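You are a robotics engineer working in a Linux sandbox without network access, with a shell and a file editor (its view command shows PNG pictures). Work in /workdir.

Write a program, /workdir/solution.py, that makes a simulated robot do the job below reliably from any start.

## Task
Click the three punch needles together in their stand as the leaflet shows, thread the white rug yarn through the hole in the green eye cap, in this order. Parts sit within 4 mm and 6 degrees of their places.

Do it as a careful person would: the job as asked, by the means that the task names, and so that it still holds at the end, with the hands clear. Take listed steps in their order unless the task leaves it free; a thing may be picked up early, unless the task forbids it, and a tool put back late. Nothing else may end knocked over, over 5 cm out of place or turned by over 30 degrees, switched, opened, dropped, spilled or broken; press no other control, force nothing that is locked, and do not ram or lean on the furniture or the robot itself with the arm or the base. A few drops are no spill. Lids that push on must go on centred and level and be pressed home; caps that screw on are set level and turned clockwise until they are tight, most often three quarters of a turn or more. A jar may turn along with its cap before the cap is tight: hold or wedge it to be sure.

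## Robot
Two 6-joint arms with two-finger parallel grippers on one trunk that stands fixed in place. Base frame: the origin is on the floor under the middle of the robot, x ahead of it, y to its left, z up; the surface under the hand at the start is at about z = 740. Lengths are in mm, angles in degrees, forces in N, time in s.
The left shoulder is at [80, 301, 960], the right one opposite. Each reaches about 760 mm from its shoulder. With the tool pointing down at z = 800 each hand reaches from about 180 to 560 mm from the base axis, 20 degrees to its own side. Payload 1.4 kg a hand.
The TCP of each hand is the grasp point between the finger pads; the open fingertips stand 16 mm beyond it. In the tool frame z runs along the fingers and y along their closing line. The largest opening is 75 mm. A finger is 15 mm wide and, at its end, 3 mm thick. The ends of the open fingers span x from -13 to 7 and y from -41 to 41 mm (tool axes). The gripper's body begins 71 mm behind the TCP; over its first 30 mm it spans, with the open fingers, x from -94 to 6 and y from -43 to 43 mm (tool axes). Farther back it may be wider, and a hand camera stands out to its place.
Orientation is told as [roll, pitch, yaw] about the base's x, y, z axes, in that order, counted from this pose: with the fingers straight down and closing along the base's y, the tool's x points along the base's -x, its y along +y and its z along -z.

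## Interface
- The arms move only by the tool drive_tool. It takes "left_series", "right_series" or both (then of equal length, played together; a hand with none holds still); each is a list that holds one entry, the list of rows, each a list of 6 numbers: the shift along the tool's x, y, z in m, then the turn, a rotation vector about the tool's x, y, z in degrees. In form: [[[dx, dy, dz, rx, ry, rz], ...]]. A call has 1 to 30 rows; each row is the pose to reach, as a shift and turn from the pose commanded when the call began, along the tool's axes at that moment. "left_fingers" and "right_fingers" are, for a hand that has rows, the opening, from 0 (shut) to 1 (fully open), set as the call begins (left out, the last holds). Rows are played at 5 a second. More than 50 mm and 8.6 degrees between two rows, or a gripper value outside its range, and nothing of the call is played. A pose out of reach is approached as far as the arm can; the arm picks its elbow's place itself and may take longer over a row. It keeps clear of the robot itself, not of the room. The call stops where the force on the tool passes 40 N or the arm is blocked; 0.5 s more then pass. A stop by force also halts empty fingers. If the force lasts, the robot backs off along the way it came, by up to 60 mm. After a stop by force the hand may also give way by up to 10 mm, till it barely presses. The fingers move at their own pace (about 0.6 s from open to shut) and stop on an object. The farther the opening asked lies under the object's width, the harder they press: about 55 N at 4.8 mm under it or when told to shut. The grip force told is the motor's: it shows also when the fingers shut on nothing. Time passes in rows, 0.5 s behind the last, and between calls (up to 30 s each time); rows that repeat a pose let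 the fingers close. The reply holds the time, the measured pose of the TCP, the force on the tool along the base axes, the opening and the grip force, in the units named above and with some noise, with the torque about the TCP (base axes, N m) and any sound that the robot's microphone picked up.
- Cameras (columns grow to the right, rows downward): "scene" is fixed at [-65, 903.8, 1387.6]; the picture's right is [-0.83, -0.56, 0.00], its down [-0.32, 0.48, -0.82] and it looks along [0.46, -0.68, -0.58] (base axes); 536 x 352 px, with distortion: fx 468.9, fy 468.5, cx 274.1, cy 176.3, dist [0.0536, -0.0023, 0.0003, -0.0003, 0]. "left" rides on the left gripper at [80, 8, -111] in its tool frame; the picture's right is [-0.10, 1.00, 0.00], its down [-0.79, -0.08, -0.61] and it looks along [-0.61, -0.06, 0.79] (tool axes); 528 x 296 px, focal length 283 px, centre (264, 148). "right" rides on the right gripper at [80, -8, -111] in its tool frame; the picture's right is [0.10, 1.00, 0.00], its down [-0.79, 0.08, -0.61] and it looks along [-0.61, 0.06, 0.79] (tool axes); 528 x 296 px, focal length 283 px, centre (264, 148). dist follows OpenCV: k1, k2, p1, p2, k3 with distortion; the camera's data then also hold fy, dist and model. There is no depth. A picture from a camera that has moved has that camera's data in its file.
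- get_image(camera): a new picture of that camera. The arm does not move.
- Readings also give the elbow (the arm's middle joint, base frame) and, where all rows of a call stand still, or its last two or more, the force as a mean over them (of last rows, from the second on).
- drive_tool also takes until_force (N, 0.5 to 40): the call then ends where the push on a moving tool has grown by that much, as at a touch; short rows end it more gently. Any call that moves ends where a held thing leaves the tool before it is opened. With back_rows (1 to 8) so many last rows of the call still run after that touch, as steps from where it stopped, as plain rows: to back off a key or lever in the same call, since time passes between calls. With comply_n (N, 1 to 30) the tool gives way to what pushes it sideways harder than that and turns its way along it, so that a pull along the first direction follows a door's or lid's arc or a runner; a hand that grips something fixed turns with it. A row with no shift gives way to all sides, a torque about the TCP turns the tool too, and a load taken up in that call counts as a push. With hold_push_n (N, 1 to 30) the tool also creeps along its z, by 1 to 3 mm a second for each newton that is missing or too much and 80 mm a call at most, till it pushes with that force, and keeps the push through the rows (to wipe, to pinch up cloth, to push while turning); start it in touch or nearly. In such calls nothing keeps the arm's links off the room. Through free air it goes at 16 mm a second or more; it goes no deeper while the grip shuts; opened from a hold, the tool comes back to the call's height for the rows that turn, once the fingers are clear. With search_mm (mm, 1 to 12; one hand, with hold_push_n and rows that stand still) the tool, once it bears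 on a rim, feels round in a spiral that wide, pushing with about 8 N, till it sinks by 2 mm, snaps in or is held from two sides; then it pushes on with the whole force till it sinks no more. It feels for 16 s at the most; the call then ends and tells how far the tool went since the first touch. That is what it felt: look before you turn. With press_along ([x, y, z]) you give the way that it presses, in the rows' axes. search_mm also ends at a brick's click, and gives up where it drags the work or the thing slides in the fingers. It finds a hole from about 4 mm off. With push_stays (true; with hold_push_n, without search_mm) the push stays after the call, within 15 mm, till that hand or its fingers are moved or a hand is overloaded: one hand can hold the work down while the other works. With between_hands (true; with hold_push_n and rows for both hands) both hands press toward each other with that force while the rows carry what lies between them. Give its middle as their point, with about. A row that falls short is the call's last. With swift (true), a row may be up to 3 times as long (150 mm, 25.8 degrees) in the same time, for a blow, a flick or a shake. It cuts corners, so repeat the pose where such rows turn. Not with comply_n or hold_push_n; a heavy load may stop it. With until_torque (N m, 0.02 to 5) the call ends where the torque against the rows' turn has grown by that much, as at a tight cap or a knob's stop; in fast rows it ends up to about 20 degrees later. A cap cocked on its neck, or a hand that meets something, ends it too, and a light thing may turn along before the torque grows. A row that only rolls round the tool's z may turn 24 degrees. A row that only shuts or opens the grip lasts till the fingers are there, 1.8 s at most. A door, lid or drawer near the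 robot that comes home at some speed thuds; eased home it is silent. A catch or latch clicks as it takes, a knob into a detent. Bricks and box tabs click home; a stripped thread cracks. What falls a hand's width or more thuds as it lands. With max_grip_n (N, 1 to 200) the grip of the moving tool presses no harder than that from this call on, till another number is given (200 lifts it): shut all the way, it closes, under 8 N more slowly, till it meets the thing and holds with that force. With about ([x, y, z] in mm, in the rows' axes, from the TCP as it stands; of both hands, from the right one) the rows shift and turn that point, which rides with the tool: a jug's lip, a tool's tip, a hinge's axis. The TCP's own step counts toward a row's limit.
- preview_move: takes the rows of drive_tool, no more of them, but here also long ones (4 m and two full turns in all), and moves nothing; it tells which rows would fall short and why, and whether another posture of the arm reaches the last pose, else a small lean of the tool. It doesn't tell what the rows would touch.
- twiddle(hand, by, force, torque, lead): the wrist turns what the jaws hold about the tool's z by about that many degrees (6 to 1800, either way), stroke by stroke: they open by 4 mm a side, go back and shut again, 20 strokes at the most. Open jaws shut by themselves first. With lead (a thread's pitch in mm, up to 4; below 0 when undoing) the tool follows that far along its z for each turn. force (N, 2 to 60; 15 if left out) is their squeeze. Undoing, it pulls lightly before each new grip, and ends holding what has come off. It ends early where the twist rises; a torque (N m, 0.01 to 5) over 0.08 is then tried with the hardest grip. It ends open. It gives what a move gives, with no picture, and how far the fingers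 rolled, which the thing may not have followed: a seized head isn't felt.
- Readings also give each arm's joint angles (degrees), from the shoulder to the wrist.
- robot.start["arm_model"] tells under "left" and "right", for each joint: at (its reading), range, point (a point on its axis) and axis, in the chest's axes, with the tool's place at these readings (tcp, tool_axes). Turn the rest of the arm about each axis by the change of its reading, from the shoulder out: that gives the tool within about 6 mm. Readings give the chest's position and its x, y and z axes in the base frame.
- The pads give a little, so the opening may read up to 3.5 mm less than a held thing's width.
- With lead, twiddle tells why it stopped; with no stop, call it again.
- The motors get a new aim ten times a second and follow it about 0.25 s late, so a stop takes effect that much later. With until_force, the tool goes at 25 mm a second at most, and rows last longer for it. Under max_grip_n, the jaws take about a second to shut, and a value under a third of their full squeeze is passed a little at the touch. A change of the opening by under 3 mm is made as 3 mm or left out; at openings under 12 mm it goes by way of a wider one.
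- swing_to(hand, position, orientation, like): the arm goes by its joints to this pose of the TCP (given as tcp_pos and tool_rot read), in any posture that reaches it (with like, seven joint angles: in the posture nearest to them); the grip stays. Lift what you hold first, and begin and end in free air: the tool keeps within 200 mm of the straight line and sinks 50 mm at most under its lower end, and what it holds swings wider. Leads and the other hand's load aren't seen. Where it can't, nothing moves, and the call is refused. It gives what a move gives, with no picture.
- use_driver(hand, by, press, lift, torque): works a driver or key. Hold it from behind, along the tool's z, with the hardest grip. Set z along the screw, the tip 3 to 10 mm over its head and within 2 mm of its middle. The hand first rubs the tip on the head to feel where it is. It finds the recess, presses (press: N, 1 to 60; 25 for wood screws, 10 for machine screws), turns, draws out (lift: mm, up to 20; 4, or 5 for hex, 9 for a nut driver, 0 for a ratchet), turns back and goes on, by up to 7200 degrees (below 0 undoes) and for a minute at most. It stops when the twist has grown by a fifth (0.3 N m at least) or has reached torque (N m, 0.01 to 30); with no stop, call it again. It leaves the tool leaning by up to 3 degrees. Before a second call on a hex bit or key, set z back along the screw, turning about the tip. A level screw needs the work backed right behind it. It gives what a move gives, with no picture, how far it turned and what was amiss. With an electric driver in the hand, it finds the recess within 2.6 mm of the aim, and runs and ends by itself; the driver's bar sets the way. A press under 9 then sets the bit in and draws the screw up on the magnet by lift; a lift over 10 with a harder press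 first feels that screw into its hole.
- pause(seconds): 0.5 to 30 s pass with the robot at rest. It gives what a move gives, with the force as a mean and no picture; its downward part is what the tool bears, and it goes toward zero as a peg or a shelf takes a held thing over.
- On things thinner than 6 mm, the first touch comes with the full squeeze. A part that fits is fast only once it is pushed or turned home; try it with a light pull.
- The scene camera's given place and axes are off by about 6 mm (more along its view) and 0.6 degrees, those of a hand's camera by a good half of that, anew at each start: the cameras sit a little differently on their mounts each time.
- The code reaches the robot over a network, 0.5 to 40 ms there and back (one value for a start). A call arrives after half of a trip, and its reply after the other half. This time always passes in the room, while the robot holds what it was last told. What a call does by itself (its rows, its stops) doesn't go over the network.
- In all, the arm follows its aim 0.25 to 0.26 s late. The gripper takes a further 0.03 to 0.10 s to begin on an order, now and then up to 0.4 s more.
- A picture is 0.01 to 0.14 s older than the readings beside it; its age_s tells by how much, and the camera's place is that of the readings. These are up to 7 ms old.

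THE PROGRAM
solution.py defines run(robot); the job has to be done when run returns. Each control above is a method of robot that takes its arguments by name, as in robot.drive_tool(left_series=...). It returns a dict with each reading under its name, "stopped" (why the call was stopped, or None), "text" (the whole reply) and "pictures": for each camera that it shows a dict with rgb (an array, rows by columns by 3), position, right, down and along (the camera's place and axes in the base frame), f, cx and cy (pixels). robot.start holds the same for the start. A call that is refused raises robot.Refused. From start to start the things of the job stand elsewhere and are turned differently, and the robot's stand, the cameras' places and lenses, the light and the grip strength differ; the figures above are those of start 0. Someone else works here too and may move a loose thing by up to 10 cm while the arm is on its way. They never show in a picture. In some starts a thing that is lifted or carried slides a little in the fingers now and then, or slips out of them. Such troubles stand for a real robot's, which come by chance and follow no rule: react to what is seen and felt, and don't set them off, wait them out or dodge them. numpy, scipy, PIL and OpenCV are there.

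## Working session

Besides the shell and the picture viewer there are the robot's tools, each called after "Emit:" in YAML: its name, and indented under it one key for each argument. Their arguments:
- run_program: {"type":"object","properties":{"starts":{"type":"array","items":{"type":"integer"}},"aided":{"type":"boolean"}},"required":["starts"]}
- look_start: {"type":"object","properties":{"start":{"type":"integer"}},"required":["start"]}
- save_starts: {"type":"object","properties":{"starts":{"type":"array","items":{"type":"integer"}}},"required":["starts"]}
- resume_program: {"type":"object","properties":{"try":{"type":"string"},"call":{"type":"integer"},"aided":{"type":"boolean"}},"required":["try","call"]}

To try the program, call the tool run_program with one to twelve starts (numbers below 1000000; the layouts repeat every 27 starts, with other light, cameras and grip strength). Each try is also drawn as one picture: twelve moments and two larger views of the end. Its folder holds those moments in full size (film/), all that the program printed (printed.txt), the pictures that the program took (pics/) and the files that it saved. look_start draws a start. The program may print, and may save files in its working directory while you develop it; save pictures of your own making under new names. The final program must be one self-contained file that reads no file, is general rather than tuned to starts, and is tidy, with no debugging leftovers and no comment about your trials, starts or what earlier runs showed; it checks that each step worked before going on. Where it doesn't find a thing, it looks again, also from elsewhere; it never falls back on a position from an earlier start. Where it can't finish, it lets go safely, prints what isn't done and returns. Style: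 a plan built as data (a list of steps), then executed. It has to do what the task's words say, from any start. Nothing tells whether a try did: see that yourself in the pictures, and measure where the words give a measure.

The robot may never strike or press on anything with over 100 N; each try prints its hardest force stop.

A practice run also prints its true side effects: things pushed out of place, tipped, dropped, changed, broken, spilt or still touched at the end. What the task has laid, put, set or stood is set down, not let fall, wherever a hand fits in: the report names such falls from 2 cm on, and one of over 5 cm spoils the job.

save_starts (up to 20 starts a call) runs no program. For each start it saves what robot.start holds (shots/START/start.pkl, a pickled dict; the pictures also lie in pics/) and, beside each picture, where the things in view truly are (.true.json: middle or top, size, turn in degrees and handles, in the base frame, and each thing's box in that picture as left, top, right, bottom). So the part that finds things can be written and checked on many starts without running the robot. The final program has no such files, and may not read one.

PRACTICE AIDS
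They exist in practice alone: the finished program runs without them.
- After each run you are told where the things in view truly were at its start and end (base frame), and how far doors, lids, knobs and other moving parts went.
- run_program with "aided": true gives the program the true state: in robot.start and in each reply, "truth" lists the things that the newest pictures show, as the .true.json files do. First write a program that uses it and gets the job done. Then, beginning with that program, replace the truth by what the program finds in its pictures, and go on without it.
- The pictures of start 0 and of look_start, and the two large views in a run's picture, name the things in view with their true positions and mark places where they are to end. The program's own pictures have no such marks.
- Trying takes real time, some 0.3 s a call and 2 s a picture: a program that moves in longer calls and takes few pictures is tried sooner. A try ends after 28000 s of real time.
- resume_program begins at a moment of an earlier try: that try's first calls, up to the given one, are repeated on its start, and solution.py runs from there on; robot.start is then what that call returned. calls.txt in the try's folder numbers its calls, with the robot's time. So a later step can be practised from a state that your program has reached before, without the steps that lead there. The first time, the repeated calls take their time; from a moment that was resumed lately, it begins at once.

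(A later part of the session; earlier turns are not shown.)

```bash
cd /workdir && cp -r src src_c16 && wc -l src/* && cat src/pc*
```

```text
    14 src/p0_head.py
   215 src/p1_geom.py
   125 src/p2_room.py
   328 src/p3_sight.py
    91 src/p4_things.py
   132 src/p5_belief.py
   214 src/p6_arm.py
   310 src/p7_cell.py
   150 src/p8_a_furniture.py
   365 src/p8_survey.py
   259 src/p9_grasps.py
   383 src/pa_steps.py
   298 src/pb_yarn.py
   504 src/pc_thread.py
   144 src/pd_plan.py
  3532 total
# ---------------------------------------------------------------- taking the yarn off the table

YARN_OUT, YARN_OPENING = 38.0, 14.0  # how much of its end stands out before the fingers, and their opening round it
SQUARE, ASKEW = np.array([22, 12, 5]), np.array([42, 34, 10])  # limits to the angles of a pinch: for threading, for moving the yarn


def frame_toward(way):
    """The attitude of a tool that points down with its x along a direction."""
    return frame_along(way)[..., [2, 0, 1]] * [1, -1, -1]


def offering(attitudes, point, spot):
    """Tool poses that bring a point of the tool to a spot."""
    return pose(attitudes, spot - spin(attitudes, point))


def pinching(spots, ways, angles=np.zeros(3)):
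    """Tool poses with the fingertips on the table at spots and with x along directions, but for some angles."""
    attitudes = frame_toward(ways) @ about(2, angles[..., 0]) @ about(1, angles[..., 1]) @ about(0, angles[..., 2])
    rise, bank = attitudes[..., 2, :1], attitudes[..., 2, 1:2]
    toward_low_corner = np.clip(20 * rise, -5, 5)
    lift = 0.5 + 7 * np.abs(rise) - toward_low_corner * rise + (YARN_OPENING / 2 + 3) * np.abs(bank)
    return offering(attitudes, FINGER_TIP.mean(0) - toward_low_corner * [1, 0, 0], spots * [1, 1, 0] + (TABLE + lift) * UP)


def yarn_root(pitch):
    """In the tool frame, where pinched yarn leaves the fingers, with x along it and z up from the table."""
    return inverse(pinching(np.zeros(3), heading(0), np.array([0, pitch, 0]))) @ at(8, 0, YARN_LEVEL)


STRAIGHT_END = carry(yarn_root(0), np.arange(0, YARN_OUT, YARN_STEP)[:, None] * [1, 0, 0])


@dataclass
class Pinch:
    """A way to pinch the yarn off the table."""
    hand: str
    out: float  # how far from its end
    side: int  # the end then stands out on this side of the tool's x
    angles: np.ndarray  # the tool's turn from the yarn's direction, its pitch and its roll
    score: float
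    leash: float = 0.0  # so far from the skein it may be carried
    tail: float = 0.0  # about so much yarn then hangs from the fingers


def pinch_at(line, out, side, angles):
    front, back = point_along(line, [out, out + 14])
    return pinching((front + back) / 2, side * (front - back), angles)


def pinch_ease(cell, hand, tools):
    return np.minimum(ease(cell, hand, from_above(shifted(tools, 3.5 * UP)), YARN_OPENING, cell.shapes()) / 0.6, 1)


def plan_pinch(cell, hand, out, side, limits):
    """The best way for a hand to pinch the yarn at a place, as squarely as its reach allows."""
    angles = cell.rng.uniform(-1, 1, (300, 3)) * limits * np.minimum(np.linspace(0, 2, 300), 1)[:, None]
    scores = pinch_ease(cell, hand, pinch_at(cell.yarn, out, side, angles)) / (1 + norm(angles / [40, 22, 6]) ** 2)
    own, spots = point_along(cell.yarn, out + np.arange(-9.0, 24, 2)), cell.yarn_map.spots(0.5)
    strays = np.sum((norm(spots - own[8]) < 10) & (norm(spots[:, None] - own).min(-1) > 4.5))
    return Pinch(hand, out, side, angles[scores.argmax()], scores.max() / (1 + (strays / 2) ** 2))


def level_end(cell, picture):
    """The yarn from the fingers to its tip, in the tool frame, as if it stood out level."""
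    root = yarn_root(cell.pinch.angles[1])
    place, directions = cell.arms[cell.yarn_hand].tool @ root, np.arange(-80.0, 81, 5)
    shown = plain_evidence(picture, pos(place))

    def value(points):
        return shown(carry(place, points))

    direction = directions[value(heading(directions)[:, None] * np.arange(2.0, 11)[:, None]).mean(-1).argmax()]
    return carry(root, follow_strand(value, np.zeros(3), direction, YARN_STEP, LONGEST_RUN))


def held_end(cell, pictures, expected):
    """The yarn from the fingers to its tip, in the tool frame, from several pictures."""
    tool = cell.arms[cell.yarn_hand].tool
    root = tool @ yarn_root(cell.pinch.angles[1])
    value = agreement(cell, pictures, carry(root, [15, 0, 0]))
    starts, off = patch(pos(root), rot(root)[:, 0], 3)
    return carry(inverse(tool), trace_yarn(value, starts, 0.15 * off**2, rot(root)[:, 0], 60, expected))


def feel_table(arm, target, heights, free):
    """Lower the fingertips through some heights until they bear on the table; gives the last of them."""
    for height in heights:
        arm.creep(target(height), FINGER_TIP.mean(0), rows=3)
        arm.hold_still(3)
        if height < 0 and arm.force[2] > max(4.5, free + 2):
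            break
    return height


def pinch_yarn(cell, pinch):
    """Pinch the yarn off the table; tells whether it has come along.

    Jaws that lean rise off the table as they shut, so they are set down once more on the way.
    """
    hand, arm = pinch.hand, cell.arms[pinch.hand]

    def target(height):
        return shifted(pinch_at(cell.yarn, pinch.out, pinch.side, pinch.angles), height * UP)

    cell.park(OTHER[hand])
    arm.set_fingers(YARN_OPENING)
    cell.go(hand, arm.joints_for(target(35)))
    cell.yarn = realign(cell.look(hand), cell.yarn, pinch.out)
    arm.slide(target(7))
    arm.settle(target(6), FINGER_TIP.mean(0), 1.2)
    arm.hold_still(3)
    free = arm.force[2]
    height = feel_table(arm, target, (3, 1, -0.5, -2, -3.5, -5, -6.5, -8, -10), free)
    if abs(pinch.angles[2]) > 3:
        arm.set_fingers(6)
        feel_table(arm, target, height - np.array([1.5, 2.5, 3.5]), free + 1)
    arm.set_fingers(0)
    arm.hold_still(2)
    cell.yarn_hand, cell.pinch, cell.held = hand, pinch, STRAIGHT_END
    arm.slide(target(HOVER))
    first = level_end(cell, cell.look(hand))
    arm.slide(max((arm.tool @ at(0, side, -10) for side in (-15, 15)),
                  key=lambda tool: np.nan_to_num(cell.room(hand, arm.joints_for(tool), cell.obstacles(hand)), nan=-99)))
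    cell.held, longer = sorted((first, level_end(cell, cell.look(hand))), key=len)  # what lies behind it moves between the two
    if len(cell.held) < 5 or norm(cell.held[4] - longer[4]) > 5:
        arm.slide(target(8))
        arm.bumps.append(arm.tool)
        cell.yarn_hand = None
        let_go(cell, hand, YARN_OPENING)
    elif pinch.angles[1] < -8:  # the end then tips up and looks longer than it is
        cell.held = cell.held[:1 + int(pinch.tail / YARN_STEP)]
    elif pinch.tail < 60:
        pinch.tail = length_of(cell.held)
    return cell.yarn_hand is not None


def lay_yarn(cell):
    """Lay the held yarn down where its end can be taken for the eye.

    A short end is drawn forward to straighten what follows it; a long one is let down tip first.
    """
    hand, skein, pinch = cell.yarn_hand, pos(cell.furniture["skein"][0].place), cell.pinch
    arm, spots, extra = cell.arms[hand], free_spots(cell, 4000, 55), pinch.tail - YARN_OUT
    ways = heading(bearing(spots - skein) + cell.rng.uniform(-65, 65, len(spots)))
    places = pinching(spots - max(extra, 0) * ways, pinch.side * ways, pinch.angles * [0, 1, 0])
    starts = shifted(places, 8 * UP + (extra * (ways + UP) if extra > 29 else -50 * ways))
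    feeds = {other: plan_feed(cell, other, STRAIGHT_END)[0] for other in HANDS}
    scores = np.max([both(pinch_ease(cell, other, pinching(spots, ways)), feeds[other]) for other in HANDS], 0) + 0.02
    scores = np.minimum(scores, np.minimum(pinch_ease(cell, hand, places), pinch_ease(cell, hand, starts)))
    reach, travel = norm(pos(starts) - skein), (pos(starts) - pos(arm.tool)) * [1, 1, 0]
    scores *= (2 + np.sum(unit(travel) * ways, -1)) / (1 + (reach / pinch.leash) ** 10 + (150 / reach) ** 3 + norm(travel) / 1000)
    if not scores.any():
        raise Trouble("there is no place to lay the yarn")
    best = scores.argmax()
    cell.go(hand, arm.joints_for(shifted(starts[best], HOVER * UP)), 20.0)
    arm.slide(starts[best], shifted(places[best], 4 * UP))
    cell.yarn = spots[best] * [1, 1, 0] + YARN_LEVEL * UP + np.arange(YARN_OUT, -40, -4)[:, None] * ways[best]
    cell.yarn_hand, cell.yarn_fold = None, carry(places[best], FINGER_TIP.mean(0))
    let_go(cell, hand, YARN_OPENING)
    back_off(cell, hand)


def fit_to_feed(held):
    return 0.6 * YARN_OUT < length_of(held) < 1.23 * YARN_OUT and norm(held[-1] - held[0]) > 0.75 * length_of(held)


def pinch_to_feed(cell, feeds, wanted):
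    """The best pinch of a straight end for a hand that can go on to the eye with it, if that is as easy as wanted."""
    def worth(way):
        tip, near, front, back = point_along(cell.yarn, [0, 8, way.out, way.out + 6])
        crooked = norm(angle_between(front - back, np.array([tip - near, tip - front])))
        return both(way.score, feeds[way.hand]) / (1 + ((way.out - YARN_OUT) / 10) ** 2 + (crooked / 45) ** 2)

    outs = np.unique(np.minimum(YARN_OUT + np.arange(-10, 5, 3.5), length_of(cell.yarn) - 10))
    pinch = max((plan_pinch(cell, hand, out, 1, SQUARE) for hand in HANDS for out in outs), key=worth)
    return pinch if pinch.out > 0.7 * YARN_OUT and both(pinch.score, feeds[pinch.hand]) > wanted else None


def pinch_to_move(cell):
    """The best pinch for moving the yarn to a better place, if there is any; it spares the end itself if it can."""
    outs = np.unique(np.minimum([30, YARN_OUT, 52, 75, 110, 160, 220], length_of(cell.yarn) - 10))
    pinch = max((plan_pinch(cell, *way, ASKEW) for way in itertools.product(HANDS, outs, (1, -1))),
                key=lambda way: min(way.score, 0.6) / (abs(way.out - 52) + 25 + 25 * (way.out > 60)))
    return pinch if pinch.score > 0 else None


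def take_yarn(cell):
    """Take the yarn near its end with a hand that can bring it to the eye, if need be by way of a better place.

    Where its end cannot be found or reached, its outermost part is moved.
    """
    if cell.yarn_hand or cell.threaded is not None:
        return
    feeds = {hand: plan_feed(cell, hand, STRAIGHT_END)[0] for hand in HANDS}
    for relays_left in (3, 2, 1, 0):
        with cell.supposing([LOOSE_YARN]):
            free = find_yarn(cell)
        direct = free and pinch_to_feed(cell, feeds, min(EASY_ENOUGH, 0.4 * max(feeds.values())) if relays_left else 0)
        pinch = direct or free and pinch_to_move(cell)
        if not pinch:
            cell.yarn, free = cell.yarn_map.outermost(cell), False
            if not (pinch := pinch_to_move(cell)):
                break
        lies = norm(point_along(cell.yarn, pinch.out) - pos(cell.furniture["skein"][0].place))
        pinch.leash, pinch.tail = max(lies + 30, 0.7 * free * (YARN_LENGTH - pinch.out)), pinch.out if free else 140
        if pinch_yarn(cell, pinch):
            cell.yarn, cell.yarn_map = None, YarnMap(cell)
            if direct and fit_to_feed(cell.held):
                return
            lay_yarn(cell)
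    raise Trouble("the end of the yarn cannot be taken")


# ---------------------------------------------------------------- threading the eye

YARN_PAD = np.array([-2.0, 0, 10])  # where the fingers take an end that stands free
STAND_OFF = 20.0  # the held end is looked at so far before the eye
FEEDS = 8  # tries at the eye with one hold
RETREAT = at(-3, 0, -27)  # the way in which opened fingers leave the yarn
ENOUGH_THROUGH, WANTED_THROUGH = 54.0, 115.0  # a shorter end may be pulled back by the weight of the rest


def eye_of(cell):
    """The middle of the eye, with x along its hole."""
    return cell.place(EYED) @ at(z=EYE_CENTRE)


def eye_shapes(cell, thickness=2.0):
    return [cell.shape(EYED), Box(eye_of(cell), np.array([thickness, 2 * EYE_RADIUS + 2, 2 * EYE_RADIUS + 2]))]


def scatter_about(rng, frames, limits, count):
    """Random attitudes, turned from frames about their z, y and x in turn by at most the limits."""
    z, y, x = (rng.uniform(-1, 1, (count, 3)) * limits).T
    return frames @ about(2, z) @ about(1, y) @ about(0, x)


def slant_of(attitudes, held, way):
    """How far the tip of a held end and the whole of it point off a direction."""
    tip, whole = (angle_between(spin(attitudes, held[-1] - held[k]), way) for k in (-5, 0))
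    return np.hypot(0.8 * tip, 0.6 * whole)


def beyond_eye(cell, tool, held):
    """The part of a held end that has passed the eye."""
    line = carry(tool, held)
    return line[norm(line - pos(eye_of(cell))).argmin():]


def plan_take(cell, hand, far, count=4000):
    """The score and the tool pose of the best way to pinch an end that has come through the eye."""
    spots, rng = cell.rng.integers(3, min(len(far) - 1, 18), count), cell.rng
    along = unit(far[spots + 1] - far[spots - 2])
    attitudes = scatter_about(rng, scatter_about(rng, frame_toward(along), (0, 0, 100), count), (30, 65, 0), count)
    tools = offering(attitudes @ about(2, rng.choice([0, 180], count)), YARN_PAD, far[spots])
    stations = np.array([tools @ at(z=-30), tools, shifted(tools, 15 * unit(far[4] - far[0]))])
    scores = ease(cell, hand, stations, YARN_OPENING, cell.shapes([EYED, "yarn end"]), eye_shapes(cell, 6.0))
    scores *= np.minimum(1, (len(far) - 1 - spots) * YARN_STEP / 9) * (1 - np.abs(np.sum(attitudes[..., 1] * along, -1)))
    return scores.max(), tools[scores.argmax()]


def plan_hand_over(cell, feeder, tool, held, count=4000):
    """The same while the feeding hand still holds the yarn."""
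    places = (tool, tool @ RETREAT)
    with cell.supposing([shape for T in places for shape in arm_shapes(feeder, cell.arms[feeder].joints_for(T), T, 8)]):
        return plan_take(cell, OTHER[feeder], beyond_eye(cell, tool, held), count)


def plan_feed(cell, hand, held, seen_at=None):
    """The score, direction and attitude of the best way to push an end, held as given, into the eye.

    Yarn that comes from the side of its skein turns the needle least, and the other hand should have room to take it.
    An end that was seen in some attitude of the tool keeps its shape best where it droops the same way.
    """
    eye, offers = eye_of(cell), [(0, None, None)]
    from_skein = unit((pos(eye) - pos(cell.furniture["skein"][0].place)) * [1, 1, 0])
    straighten = turn_onto(unit(held[-1] - held[0]) + unit(held[-1] - held[-5]), heading(0))
    for way in (rot(eye)[:, 0], -rot(eye)[:, 0]):
        attitudes = scatter_about(cell.rng, frame_toward(way), (38, 38, 125), 6000) @ straighten
        attitudes = attitudes[slant_of(attitudes, held, way) < 35]
        inside = offering(attitudes, held[2], pos(eye))
        stations = np.array([offering(attitudes, held[-1], pos(eye) - STAND_OFF * way), inside, inside @ RETREAT])
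        scores = ease(cell, hand, stations, 3.0, cell.shapes([EYED]), eye_shapes(cell)) * (0.65 + 0.35 * way @ from_skein)
        scores *= np.minimum(1 - attitudes[:, 2, 2] / 1.3, 1) / (1 + (slant_of(attitudes, held, way) / 20) ** 2)
        if seen_at is not None:
            scores /= 1 + (angle_between(attitudes[:, 2], seen_at[2]) / 35) ** 2
        for side in (-1, 1):
            for k in np.argsort(-scores * (side * attitudes[..., 2] @ np.cross(UP, way) > 0))[:1]:
                if 0.5 * max(offer[0] for offer in offers) < scores[k]:
                    taking = plan_hand_over(cell, hand, inside[k], held, 1500)[0]
                    offers.append((scores[k] * min(0.3 + 3 * taking, 1), way, attitudes[k]))
    return max(offers, key=lambda offer: offer[0])


def watch_end(cell, way):
    """The held end as it stands before or in the eye, and whether the eye is where it is believed to be."""
    hand, length = cell.yarn_hand, cell.pinch.tail
    arm, spots = cell.arms[hand], cell.held[[3, len(cell.held) // 2, -1]]
    inside = offering(rot(arm.tool), cell.held[2], pos(eye_of(cell)))
    keep_off, pictures = arm_shapes(hand, arm.joints_for(inside), inside, 0), [cell.look(hand)]
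    for count in (2, 1, 1):
        pictures = watch(cell, carry(arm.tool, spots), way, (OTHER[hand],), pictures, count, keep_off)
        if abs(length_of(line := held_end(cell, pictures, length)) - length) < 7:
            break
    found, missed = tally(pictures, EYED)
    if found <= 2 * missed:
        cell.belief.loosen(EYED, (3, 3, 0, 2, 2, 0))
    return line, found > 2 * missed


def renew_end(cell, way):
    """Learn the shape of the held end before the eye anew; tells whether it can be pushed in."""
    seen, _ = watch_end(cell, way)
    if fit_to_feed(seen):
        cell.held = seen
    return fit_to_feed(seen)


def passes_eye(cell, line, way, depth):
    """Whether a line in the frame of the feeding tool passes through the hole by a depth."""
    ahead = carry(cell.arms[cell.yarn_hand].tool, line) - pos(eye_of(cell))
    return ahead[-1] @ way > depth and norm(ahead - 0.2 * depth * way).min() < 5


def enter_eye(cell, attitude, way):
    """Bring the tip close before the ring and, once it is seen to be well aimed, just through; tells whether it is.

    So short a push hardly bends an end that misses.
    """
    arm = cell.arms[cell.yarn_hand]
    for within in (2, 2.5, 3, 4):
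        along = unit(way + unit(spin(attitude, cell.held[-1] - cell.held[-5])))
        arm.run_up(offering(attitude, cell.held[-1], pos(eye_of(cell)) + UP - 6 * along), cell.held[-1], 10 * along)
        if not renew_end(cell, way):
            break
        missing = pos(eye_of(cell)) + UP - carry(arm.tool, cell.held[-1])
        if norm(np.cross(missing, along)) < within:
            arm.run_on(missing + 6.5 * along)
            return passes_eye(cell, watch_end(cell, way)[0], way, 2.5)
    return False


def push_in(cell, attitude, way):
    """Push an end that has entered the eye on as far as the fingers can go; tells whether it is seen to be through."""
    arm, eye = cell.arms[cell.yarn_hand], pos(eye_of(cell)) + UP
    first, *points = point_along(cell.held[::-1], np.linspace(14, length_of(cell.held[3:]), 3))
    arm.run_on(eye - carry(arm.tool, first))
    for point in points:
        arm.settle(offering(attitude, point, eye), point, 2.2, (STRICT + LAX) / 2)
    seen, steady = watch_end(cell, way)
    if steady and passes_eye(cell, seen, way, 0.4 * length_of(cell.held)):
        cell.threaded, cell.held = way, seen
    return cell.threaded is not None


def feed_yarn(cell):
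    """Push the held end through the eye."""
    if cell.threaded is not None:
        return
    hand = cell.yarn_hand
    arm, watcher, way, attitude = cell.arms[hand], OTHER[hand], None, None

    def waiting():
        return offering(attitude, cell.held[-1], pos(eye_of(cell)) - STAND_OFF * way)

    for attempt in range(FEEDS):
        if way is None or slant_of(attitude, cell.held, way) > 35:
            _, way, attitude = plan_feed(cell, hand, cell.held, None if way is None else attitude)
            if way is None:
                break
            cell.park(watcher)
            cell.go(hand, arm.joints_for(shifted(waiting(), 15 * UP)), 20.0)
        cell.look(hand)
        arm.slide(waiting())
        if not renew_end(cell, way):
            if attempt >= 2:
                break
            way = None
        elif slant_of(attitude, cell.held, way) <= 35:
            if enter_eye(cell, attitude, way) and push_in(cell, attitude, way):
                return
            arm.slide(waiting(), pace=5)
            way = None if attempt % 2 and read_eye(cell, EYED, (watcher,)) else way
    cell.park(watcher)
    lay_yarn(cell)
    raise Trouble("the yarn does not go into the eye")


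def leave_yarn(cell, hand):
    """Let go of the yarn near the eye and back away from it."""
    arm = cell.arms[hand]
    arm.set_fingers(8)
    if cell.yarn_hand == hand:
        cell.yarn_hand = None
    arm.slide(arm.tool @ RETREAT, pace=5)
    back_off(cell, hand)
    cell.park(hand)


def through_eye(cell, pictures):
    """The runs of yarn from the eye to its tip and toward its skein; None unless it passes through the hole."""
    eye = pos(eye_of(cell)) - 1.5 * UP
    value = agreement(cell, pictures, eye)
    starts = 1.5 * np.array([node for node in itertools.product(range(-2, 3), repeat=3) if np.dot(node, node) < 6])
    first = trace_yarn(value, eye + starts, 0.03 * norm(starts) ** 2, cell.threaded, 90)
    if len(first) < 6:
        return None
    runs = [first, trace_yarn(value, first[:1], np.zeros(1), first[0] - first[3], 30)]
    if len(runs[1]) < 6 or norm(runs[0][4] - runs[1][4]) < 13 or norm((runs[0][4] + runs[1][4]) / 2 - eye) > 5:
        return None
    runs.sort(key=lambda run: -unit(run[4] - run[0]) @ cell.threaded - 0.8 * (length_of(run) < 50))
    return runs if length_of(runs[1]) > 44 else None


def hanging_end(cell):
    """The end of the yarn behind the eye, once no hand holds it; the arms keep off both runs from then on."""
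    way, pictures = cell.threaded, []
    for across in (way, np.cross(UP, way), way):
        pictures += watch(cell, pos(eye_of(cell)) + np.array([[-10], [10], [25]]) * way, across, HANDS, [], 3)
        if runs := through_eye(cell, pictures[-3:]) or len(pictures) > 3 and through_eye(cell, pictures):
            for name, run in zip(("yarn end", "yarn"), runs):
                cell.furniture[name] = [Rod(start, end, 2) for start, end in zip(run[3::4], [*run[7::4], run[-1]])]
            return runs[0]
    if not any(EYED in picture.found for picture in pictures):
        check_place(cell, EYED)
    cell.threaded = None
    cell.furniture.update({"yarn end": [], "yarn": []})
    raise Trouble("the yarn is not in the eye")


def plan_pull(cell, hand, wanted):
    """The end pose of the best way for a pinching hand to draw the yarn on by a length, along the hole if it can."""
    count, rng, tool, eye = 2500, cell.rng, cell.arms[hand].tool, pos(eye_of(cell))
    aside, slope, share = rng.uniform(-70, 70, count), rng.uniform(-0.8, 0.2, count), rng.uniform(0.2, 1, count)
    pad, bend = carry(tool, YARN_PAD), rng.normal(size=(count, 3)) * 20
    ends = eye + (norm(pad - eye) + share * wanted)[:, None] * unit(heading(bearing(cell.threaded) + aside) + slope[:, None] * UP)
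    stations = [offering(turn(f * bend) @ rot(tool), YARN_PAD, pad + f * (ends - pad)) for f in (0.2, 0.45, 0.7, 1)]
    scores = ease(cell, hand, np.array([*stations, stations[-1] @ RETREAT]), 6.0,
                  cell.shapes([EYED, "yarn", "yarn end"]), eye_shapes(cell))
    scores *= share**2 / (1 + (aside / 40) ** 2 + (slope + 0.3) ** 2 + (norm(bend) / 100) ** 2)
    if not scores.any():
        raise Trouble("there is no room to draw the yarn on")
    return stations[-1][scores.argmax()]


def take_end(cell, hand, tool):
    """Pinch the end behind the eye with a hand at a pose."""
    arm, grasp = cell.arms[hand], inverse(eye_of(cell)) @ tool
    arm.set_fingers(YARN_OPENING)
    cell.go(hand, arm.joints_for(tool @ at(z=-30)))
    for short in (10, 0):
        cell.look(hand)
        arm.slide(eye_of(cell) @ grasp @ at(z=-short), pace=5)
    for farther in (0, 3.5):
        arm.settle(shifted(eye_of(cell) @ grasp, farther * cell.threaded), YARN_PAD, 1.2, LAX)
        arm.set_fingers(0)
        if arm.gap < 0.7:
            cell.yarn_hand = hand
            return
        arm.set_fingers(YARN_OPENING)
    raise Trouble("the fingers catch the eye along with the yarn")


def pull_end(cell, hand, far):
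    cell.arms[hand].slide(plan_pull(cell, hand, WANTED_THROUGH - length_of(far)), pace=5)
    leave_yarn(cell, hand)


def hand_over(cell):
    """Have the other hand take the end and draw it on before the feeding hand lets go, if there is room for both."""
    feeder = cell.yarn_hand
    tool = cell.arms[feeder].tool
    far = beyond_eye(cell, tool, cell.held)
    score, taking = plan_hand_over(cell, feeder, tool, cell.held)
    if score > 0.03:
        take_end(cell, OTHER[feeder], taking)
    leave_yarn(cell, feeder)
    if cell.yarn_hand:
        pull_end(cell, cell.yarn_hand, far)


def draw_yarn(cell):
    """Take the end behind the eye and draw it on until it hangs there by itself."""
    if cell.yarn_hand:
        hand_over(cell)
    for _ in range(4):
        far = hanging_end(cell)
        if length_of(far) > ENOUGH_THROUGH:
            return
        (score, tool), hand = max(((plan_take(cell, hand, far), hand) for hand in HANDS), key=lambda offer: offer[0][0])
        if score <= 0:
            square_eye(cell, EYED)
            continue
        cell.park(OTHER[hand])
        take_end(cell, hand, tool)
        pull_end(cell, hand, far)
    raise Trouble("the yarn cannot be drawn far enough through the eye")


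def check_yarn(cell):
    """See that the yarn still hangs in the eye."""
    if length_of(hanging_end(cell)) < 0.75 * ENOUGH_THROUGH:
        raise Trouble("the yarn has slid back")
```

```bash
cd /workdir && cat src/p6* && cat src/pd*
```

```text
# ---------------------------------------------------------------- moving an arm

DEAD_BAND = np.array([0.25, 0.85, 0.48, 0.46, 0.39, 0.39])  # degrees by which friction holds a joint off its aim
PLAY = np.array([0.19, 0.06, 0.02, 0.04, 0.08, 0.08])  # degrees of slack behind the motor
SCATTER = np.array([0.12, 0.2, 0.15, 0.18, 0.12, 0.12])  # degrees by which a short step of a joint misses
STRICT, LAX = np.array([1, 1, 0.6, 0.7, 0.7, 0.5]), np.array([1, 1, 1, 0.18, 0.18, 0.18])  # weights on shift and turn
STIFFNESS = np.radians([75.0, 75, 75, 15, 11, 11])  # N m for each degree
GENTLY = (0, 0.12, 0.3, 0.5, 0.7, 0.88, 1, 1)  # the shares of a short run at its rows
FULL_GAP = 75.0


class Trouble(Exception):
    """A step did not work out."""


class Arm:
    """Drives one arm along true paths, making up for the friction and slack of its joints."""

    def __init__(self, robot, hand, belief):
        self.robot, self.hand, self.belief = robot, hand, belief
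        self.slack, self.snaps, self.bumps, self.grip = np.zeros(6), 0, [], None
        self.read(robot.start)
        self.aim = self.motor.copy()
        self.opening = self.gap

    def read(self, reply):
        def reading(name):
            return reply[f"{self.hand}_{name}"]

        self.told = pose(told_rotation(reading("tool_rot")), reading("tcp_pos"))
        self.motor = np.delete(reading("joint angles"), 2)
        self.sharpen(self.told)
        self.gap = reading("finger_gap")
        self.force = np.array(reply.get(f"{self.hand}_mean force") or reading("ft_force"))
        self.torque = np.array(reading("ft_torque"))
        self.text = reply["text"]
        self.snaps += "snap" in str(reply.get("heard"))

    def sharpen(self, told):
        """A told pose gives the joint angles more finely than their own readings."""
        exact = solve_joints(self.hand, told)
        if np.all(np.abs(exact - self.motor) < 0.6):
            self.motor = exact

    @property
    def q(self):
        return self.motor - self.slack

    @property
    def tool(self):
        return self.belief.tool(self.hand, self.q)

    def joints_for(self, T, near=None):
        """Joint angles that put the true tool at poses T; NaN where there are none."""
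        q = np.broadcast_to(self.q if near is None else near, T.shape[:-2] + (6,))
        for _ in range(4):
            found = solve_joints(self.hand, T @ inverse(self.belief.tool(self.hand, q)) @ forward(self.hand, q))
            q = np.where(np.isnan(found), q, found)
        return found

    def send(self, aims, **options):
        """Play joint aims as rows, with more between those that lie too far apart."""
        aims = np.vstack([self.aim, aims])
        steps = offset_of(forward(self.hand, aims[:-1]), forward(self.hand, aims[1:]))
        counts = 1 + np.maximum(norm(steps[:, :3]) / 44, norm(steps[:, 3:]) / 7.6).astype(int)
        aims = np.vstack([np.linspace(a, b, count + 1)[1:] for a, b, count in zip(aims, aims[1:], counts)])
        for rows in np.split(aims, range(30, len(aims), 30)):
            before = self.motor
            moves = offset_of(forward(self.hand, self.aim), forward(self.hand, rows)) * [1e-3, 1e-3, 1e-3, 1, 1, 1]
            reply = self.robot.drive_tool(**{f"{self.hand}_series": [moves.tolist()]}, **options)
            self.read(reply)
            self.slack = np.clip(self.slack + self.motor - before, -PLAY, PLAY)
            self.belief.travel(self.hand, np.abs(self.motor - before).sum())
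            self.aim = rows[-1].copy()
            if reply["stopped"] or "out of reach" in self.text:
                self.aim = self.motor.copy()
                self.bumps.append(self.tool)
                raise Trouble(f"the {self.hand} arm stopped short")

    def follow(self, path, free=True, **options):
        """Take the joints through a path, a row for each of its points; free says that it ends in free air."""
        for begin in range(0, len(path), 29):
            lead = np.clip(self.aim - self.q, -DEAD_BAND - PLAY, DEAD_BAND + PLAY)
            turning, run, aims = self.q, np.zeros(6), []
            for q in path[begin:begin + 29]:
                step = np.where(np.abs(q - turning) > 0.03, q - turning, 0)
                lead = np.where(step != 0, np.sign(step) * (DEAD_BAND + PLAY), lead)
                run = np.where(step * run < 0, step, run + step)
                turning = turning + step
                aims.append(turning + lead)
            self.send(np.array(aims + aims[-1:]), **options)
            self.slack = np.where(np.abs(run) > 0.6, np.sign(run) * PLAY, self.slack)
            if begin + 29 >= len(path):
                self.come_to_rest()
            if free and norm(self.force) < 8:
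                off = self.motor + (np.abs(run) > 0.6) * np.sign(run) * DEAD_BAND - self.aim
                usual = np.where(np.abs(run) > 0.6, 0.3, DEAD_BAND + 0.3)
                self.aim += off - np.clip(off, -usual, usual)

    def paced(self, path, pace):
        """Rows along a finely divided joint path, easing in and out; pace is the longest step in mm."""
        tools = forward(self.hand, path)
        steps = offset_of(tools[:-1], tools[1:])
        effort = np.max([norm(steps[:, :3]) / pace, norm(steps[:, 3:]) / min(5.8, 0.4 * pace),
                         np.abs(np.diff(path, axis=0)).max(-1) / 8], 0)
        done = np.concatenate([[0], np.cumsum(effort + 1e-9)])
        count = int(done[-1] + 1.5) + 1
        speed = np.minimum(1, np.minimum(np.arange(count) + 0.8, np.arange(count)[::-1] + 0.8) / 2)
        marks = np.cumsum(speed) / speed.sum() * done[-1]
        return np.column_stack([np.interp(marks, done, angles) for angles in path.T])

    def swing(self, stations, pace=32.0):
        """Go by the joints through the given postures."""
        rows, last = [], self.q
        for q in stations:
            rows.append(self.paced(np.linspace(last, q, 24), pace))
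            last = q
        self.follow(np.vstack(rows))

    def line(self, begin, end, fractions):
        """Joint angles along a straight line between true poses."""
        path = self.joints_for(blend(begin, end, np.array(fractions)))
        if np.isnan(path).any() or joint_room(path[1:]).min() < -1.5:
            raise Trouble(f"the {self.hand} arm cannot reach along that line")
        return path

    def slide(self, *goals, pace=12.0, **options):
        """Take the tool along straight lines through true poses."""
        rows, last = [], self.tool
        for goal in goals:
            rows.append(self.paced(self.line(last, goal, np.linspace(0, 1, 16)), pace))
            last = goal
        self.follow(np.vstack(rows), **options)

    def miss(self, goal, point):
        """The shift of a point of the tool and the turn, in base axes, that are still missing to a true pose."""
        return np.concatenate([carry(goal, point) - carry(self.tool, point), turn_of(rot(goal) @ rot(self.tool).T)])

    def rates(self, point):
        """Shift of a point of the tool (mm) and turn (degrees) in base axes for a degree of each joint."""
        J = jacobian(self.hand, self.q)
        lever = spin(rot(self.tool), point)
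        return np.vstack([np.radians(1000 * J[:3] + np.cross(J[3:].T, lever).T), J[3:]])

    def creep(self, goal, point=(0, 0, 0), weights=STRICT, rows=1):
        """One short step toward a true pose, by as few joints as will do, since each one that moves adds scatter."""
        J, miss = self.rates(point) * weights[:, None], self.miss(goal, point) * weights
        used = np.array(list(itertools.product((0, 1), repeat=6)))
        steps = np.linalg.pinv(J * used[:, None]) @ miss * used
        step = steps[np.argmin(norm(steps @ J.T - miss) ** 2 + used @ (SCATTER * norm(J.T)) ** 2)]
        way, lead = np.sign(step), self.aim - self.motor
        lead = np.where(way * lead > 0.6 * DEAD_BAND, lead, way * DEAD_BAND)
        taut = np.where(step != 0, self.q + way * PLAY + lead, self.aim)
        if step.any():
            self.send(np.linspace(taut + step, taut, rows)[::-1])

    def settle(self, goal, point=(0, 0, 0), within=0.6, weights=STRICT, give=0.0):
        """Creep on until a point of the tool is where a true pose has it; each try is content with a little less.

        Where the tool bears on something, the pose rises by up to give.
        """
        for allowed in within + 0.07 * np.arange(16):
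            if norm(self.miss(goal, point) * weights * [1, 1, 1, 0.6, 0.6, 0.6]) < allowed:
                break
            if give > 0 and self.force[2] > 6:
                goal, give = shifted(goal, 1.2 * UP), give - 1.2
            self.creep(goal, point, weights)
            if norm(self.force) > 12 and norm(self.miss(goal, point)[:3]) > 2.5:
                self.bumps.append(self.tool)
                raise Trouble(f"something is in the way of the {self.hand} hand")

    def run_up(self, goal, point, shift, within=0.9):
        """Come to a true pose by a shift, with every joint taut.

        The same run errs the same way, so it is corrected and made again until a point of the tool ends where it should.
        """
        first, last = self.line(shifted(goal, -shift), goal, (0, 1))
        way = np.where(last < first, -1, 1)
        first, lead = last - way * np.maximum(np.abs(last - first), 0.3), way * (DEAD_BAND + PLAY)
        for _ in range(4):
            self.follow(np.linspace(self.q, first, 4)[1:], free=False)
            self.send(lead + first + np.outer(GENTLY, last - first))
            self.come_to_rest()
            if norm(self.miss(goal, point)[:3]) < within:
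                break
            lead += 0.9 * (last - self.q)

    def run_on(self, shift):
        """Go on from such a run by a shift, with the joints as taut as they are."""
        self.send(self.aim + self.line(self.tool, shifted(self.tool, shift), GENTLY[1:]) - self.q)

    def lean(self, force, goal, point):
        """One step toward pressing straight down with a force at a point of the tool, which keeps the goal's attitude."""
        J = self.rates(point)
        torque = np.degrees(J[:3].T @ np.clip(self.force - force * UP, -5, 5)) / 1000
        upright = np.linalg.solve(J, self.miss(goal, point) * [0.3, 0.3, 0, 0.5, 0.5, 0.5])
        aims = np.linspace(self.aim, self.aim + 0.7 * torque / STIFFNESS + upright, 4)
        self.send(aims[[1, 2, 3, 3, 3, 3]])

    def hold_still(self, rows=3, **options):
        self.send(np.tile(self.aim, (rows, 1)), **options)

    def come_to_rest(self):
        """A stretched arm goes on swaying after a move."""
        for _ in range(4 if self.q[2] < 48 else 0):
            before = self.motor
            self.hold_still(2)
            if np.abs(self.motor - before).max() < 0.4:
                break

    def set_fingers(self, opening):
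        if opening != self.opening or abs(self.gap - opening) > 3:
            self.opening = opening
            self.hold_still(1, **{f"{self.hand}_fingers": float(np.clip(opening / FULL_GAP, 0, 1))})
# ---------------------------------------------------------------- the plan


@dataclass
class Step:
    words: str
    action: callable
    subject: str = None  # when this is undone, so is the step
    arguments: tuple = ()
    stage: str = ""  # within a stage, the steps on one subject need not wait for those on another
    vital: bool = True  # the later steps cannot do without it
    tries: int = 6
    failures: int = 0
    done: bool = False


def finish(cell):
    for hand in HANDS:
        cell.park(hand)


def make_plan(cell):
    """The leaflet's steps, each for the three needles, the hardest to get at first; then the yarn."""
    def remoteness(colour):
        return carry(cell.place("stand"), [*HOLES[colour], 0])[0] + 40 * (colour == "blue")

    def squaring(name, subject, stage=""):
        return Step(f"turn the eye of the {name} across the stand", square_eye, subject, (name,), stage, vital=False, tries=2)

    plan, colours = [Step("find the stand", find_stand, "stand")], sorted(COLOURS, key=remoteness, reverse=True)
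    for kind in KINDS:
        if kind == "handle":
            loose = [(f"{colours[k]} handle", colours[:k]) for k in (1, 2)] + [(f"{colour} cap", colours) for colour in colours]
            plan += [Step(f"lay the {name} handy", make_handy, None, (name, before), vital=False, tries=2) for name, before in loose]
        for name in (f"{colour} {kind}" for colour in colours):
            plan.append(Step(f"put the {name} in its place", set_in_place, name, (name,), kind))
            if kind != "point":
                plan.append(Step(f"click the {name} home", click, name, (name,), kind, vital=False, tries=4))
            if kind == "cap":
                plan.append(squaring(name, name, kind))
    return plan + [squaring(EYED, "yarn"),
                   Step("take the end of the yarn", take_yarn, "yarn"),
                   Step("push the yarn into the green eye", feed_yarn, "yarn"),
                   Step("draw the yarn through the green eye", draw_yarn, "yarn"),
                   *(squaring(f"{colour} cap", "yarn") for colour in COLOURS),
                   Step("see that the yarn stays in the green eye", check_yarn, "yarn"),
                   Step("take the hands away", finish)]


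def put_aside(cell, name):
    """Lay a held part down wherever it can be taken again, as flat and as low as its hold allows."""
    hand = cell.parent(name)
    check_hold(cell, name)
    flat, scores = relay_places(cell, name, seat_table(cell, name))
    for tilt, height in ((0, 0), (0, 5), (0, 12), (35, 0), (45, 0), (60, 0)):
        places = flat @ nudge([0, 0, 0, -tilt, 0, 0])
        places = shifted(places, np.maximum(TABLE - PARTS[name].lowest(places), height)[:, None] * UP)
        score, place = plan_laying(cell, hand, name, cell.belief.relative(name), 0, places, scores)
        if score > 0:
            return lay_down(cell, name, place)
    raise Trouble(f"there is no place to lay the {name}")


def back_off(cell, hand):
    """Lift a hand out from among the things; an empty one close to the other arm goes the way that parts them most."""
    arm, other = cell.arms[hand], cell.arm_shapes(OTHER[hand])
    ways = np.array([HOVER * UP, HOVER / 3 * UP])
    if cell.is_empty(hand) and clearance(*cell.arm_balls(hand, arm.q, cell.hand_balls(hand)), other).min() < 40:
        ways = unit(cell.rng.normal(size=(150, 3)) + 0.5 * UP) * HOVER
        q = arm.joints_for(shifted(arm.tool, np.array([0.15, 0.5, 1])[:, None, None] * ways))
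        ways = ways[np.argsort(-np.nan_to_num(cell.room(hand, q, cell.obstacles(hand), reach=60).sum(0), nan=-999))]
    elif pos(arm.tool)[2] > STAND_TOP + 150:
        return
    for way in ways[joint_room(arm.joints_for(shifted(arm.tool, ways))) > 0][:1]:
        arm.slide(shifted(arm.tool, way), pace=8)


def clear_hand(cell, hand):
    """Leave a hand empty and out of the way, with what it held laid down."""
    arm = cell.arms[hand]
    if cell.is_empty(hand):
        if np.abs(arm.q - PARK).max() < 3:
            return
        if arm.opening == 0 and arm.gap > 2:
            arm.set_fingers(arm.gap + 16)
    elif cell.yarn_hand == hand:
        if cell.threaded is not None:
            return leave_yarn(cell, hand)
        if norm(carry(arm.tool, cell.held) - pos(eye_of(cell))).min() < 10:
            arm.slide(arm.tool @ at(*(cell.held[0] - cell.held[-1])), pace=5)
    back_off(cell, hand)
    for name in cell.held_by(hand):
        put_aside(cell, name)
    if cell.yarn_hand == hand:
        lay_yarn(cell)
    cell.park(hand)


def recover(cell):
    """Clear both hands, trying again where that goes wrong itself."""
    for hand in sorted(HANDS, key=cell.is_empty, reverse=True) * 3:
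        try:
            clear_hand(cell, hand)
        except (Trouble, cell.robot.Refused) as trouble:
            print(f"While clearing the {hand} hand: {trouble}")


def next_step(plan):
    """The first step that is not done; one that has failed twice lets the others of its stage go first."""
    waiting = [step for step in plan if not step.done and (step.vital or step.failures < step.tries)]
    ready = [step for k, step in enumerate(waiting) if k == 0 or step.stage and step.stage == waiting[0].stage
             and all(earlier.subject != step.subject for earlier in waiting[:k])]
    return min(ready, key=lambda step: step.failures // 2, default=None)


def execute(cell, plan):
    """Do the steps, until none is left or a vital one keeps failing; tells whether none is left."""
    while step := next_step(plan):
        if step.failures >= step.tries:
            return False
        try:
            if step.failures and step.action is set_in_place:
                check_support(cell, step.subject)
            step.action(cell, *step.arguments)
            step.done = True
        except (Trouble, cell.robot.Refused) as trouble:
            print(f"Could not {step.words}: {trouble}")
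            step.failures += 1
            recover(cell)
            undone = ["yarn", *(name for name in PARTS if not cell.is_seated(name))] + ["stand"] * (cell.stand_misses > 0)
            for other in plan:
                other.done &= other.subject not in undone
    return True


def run(robot):
    cell = Cell(robot)
    plan = [Step("look the table over", survey)]
    if execute(cell, plan):
        plan += make_plan(cell)
        execute(cell, plan)
    for step in plan:
        if not step.done:
            print(f"Not done: {step.words}")
```

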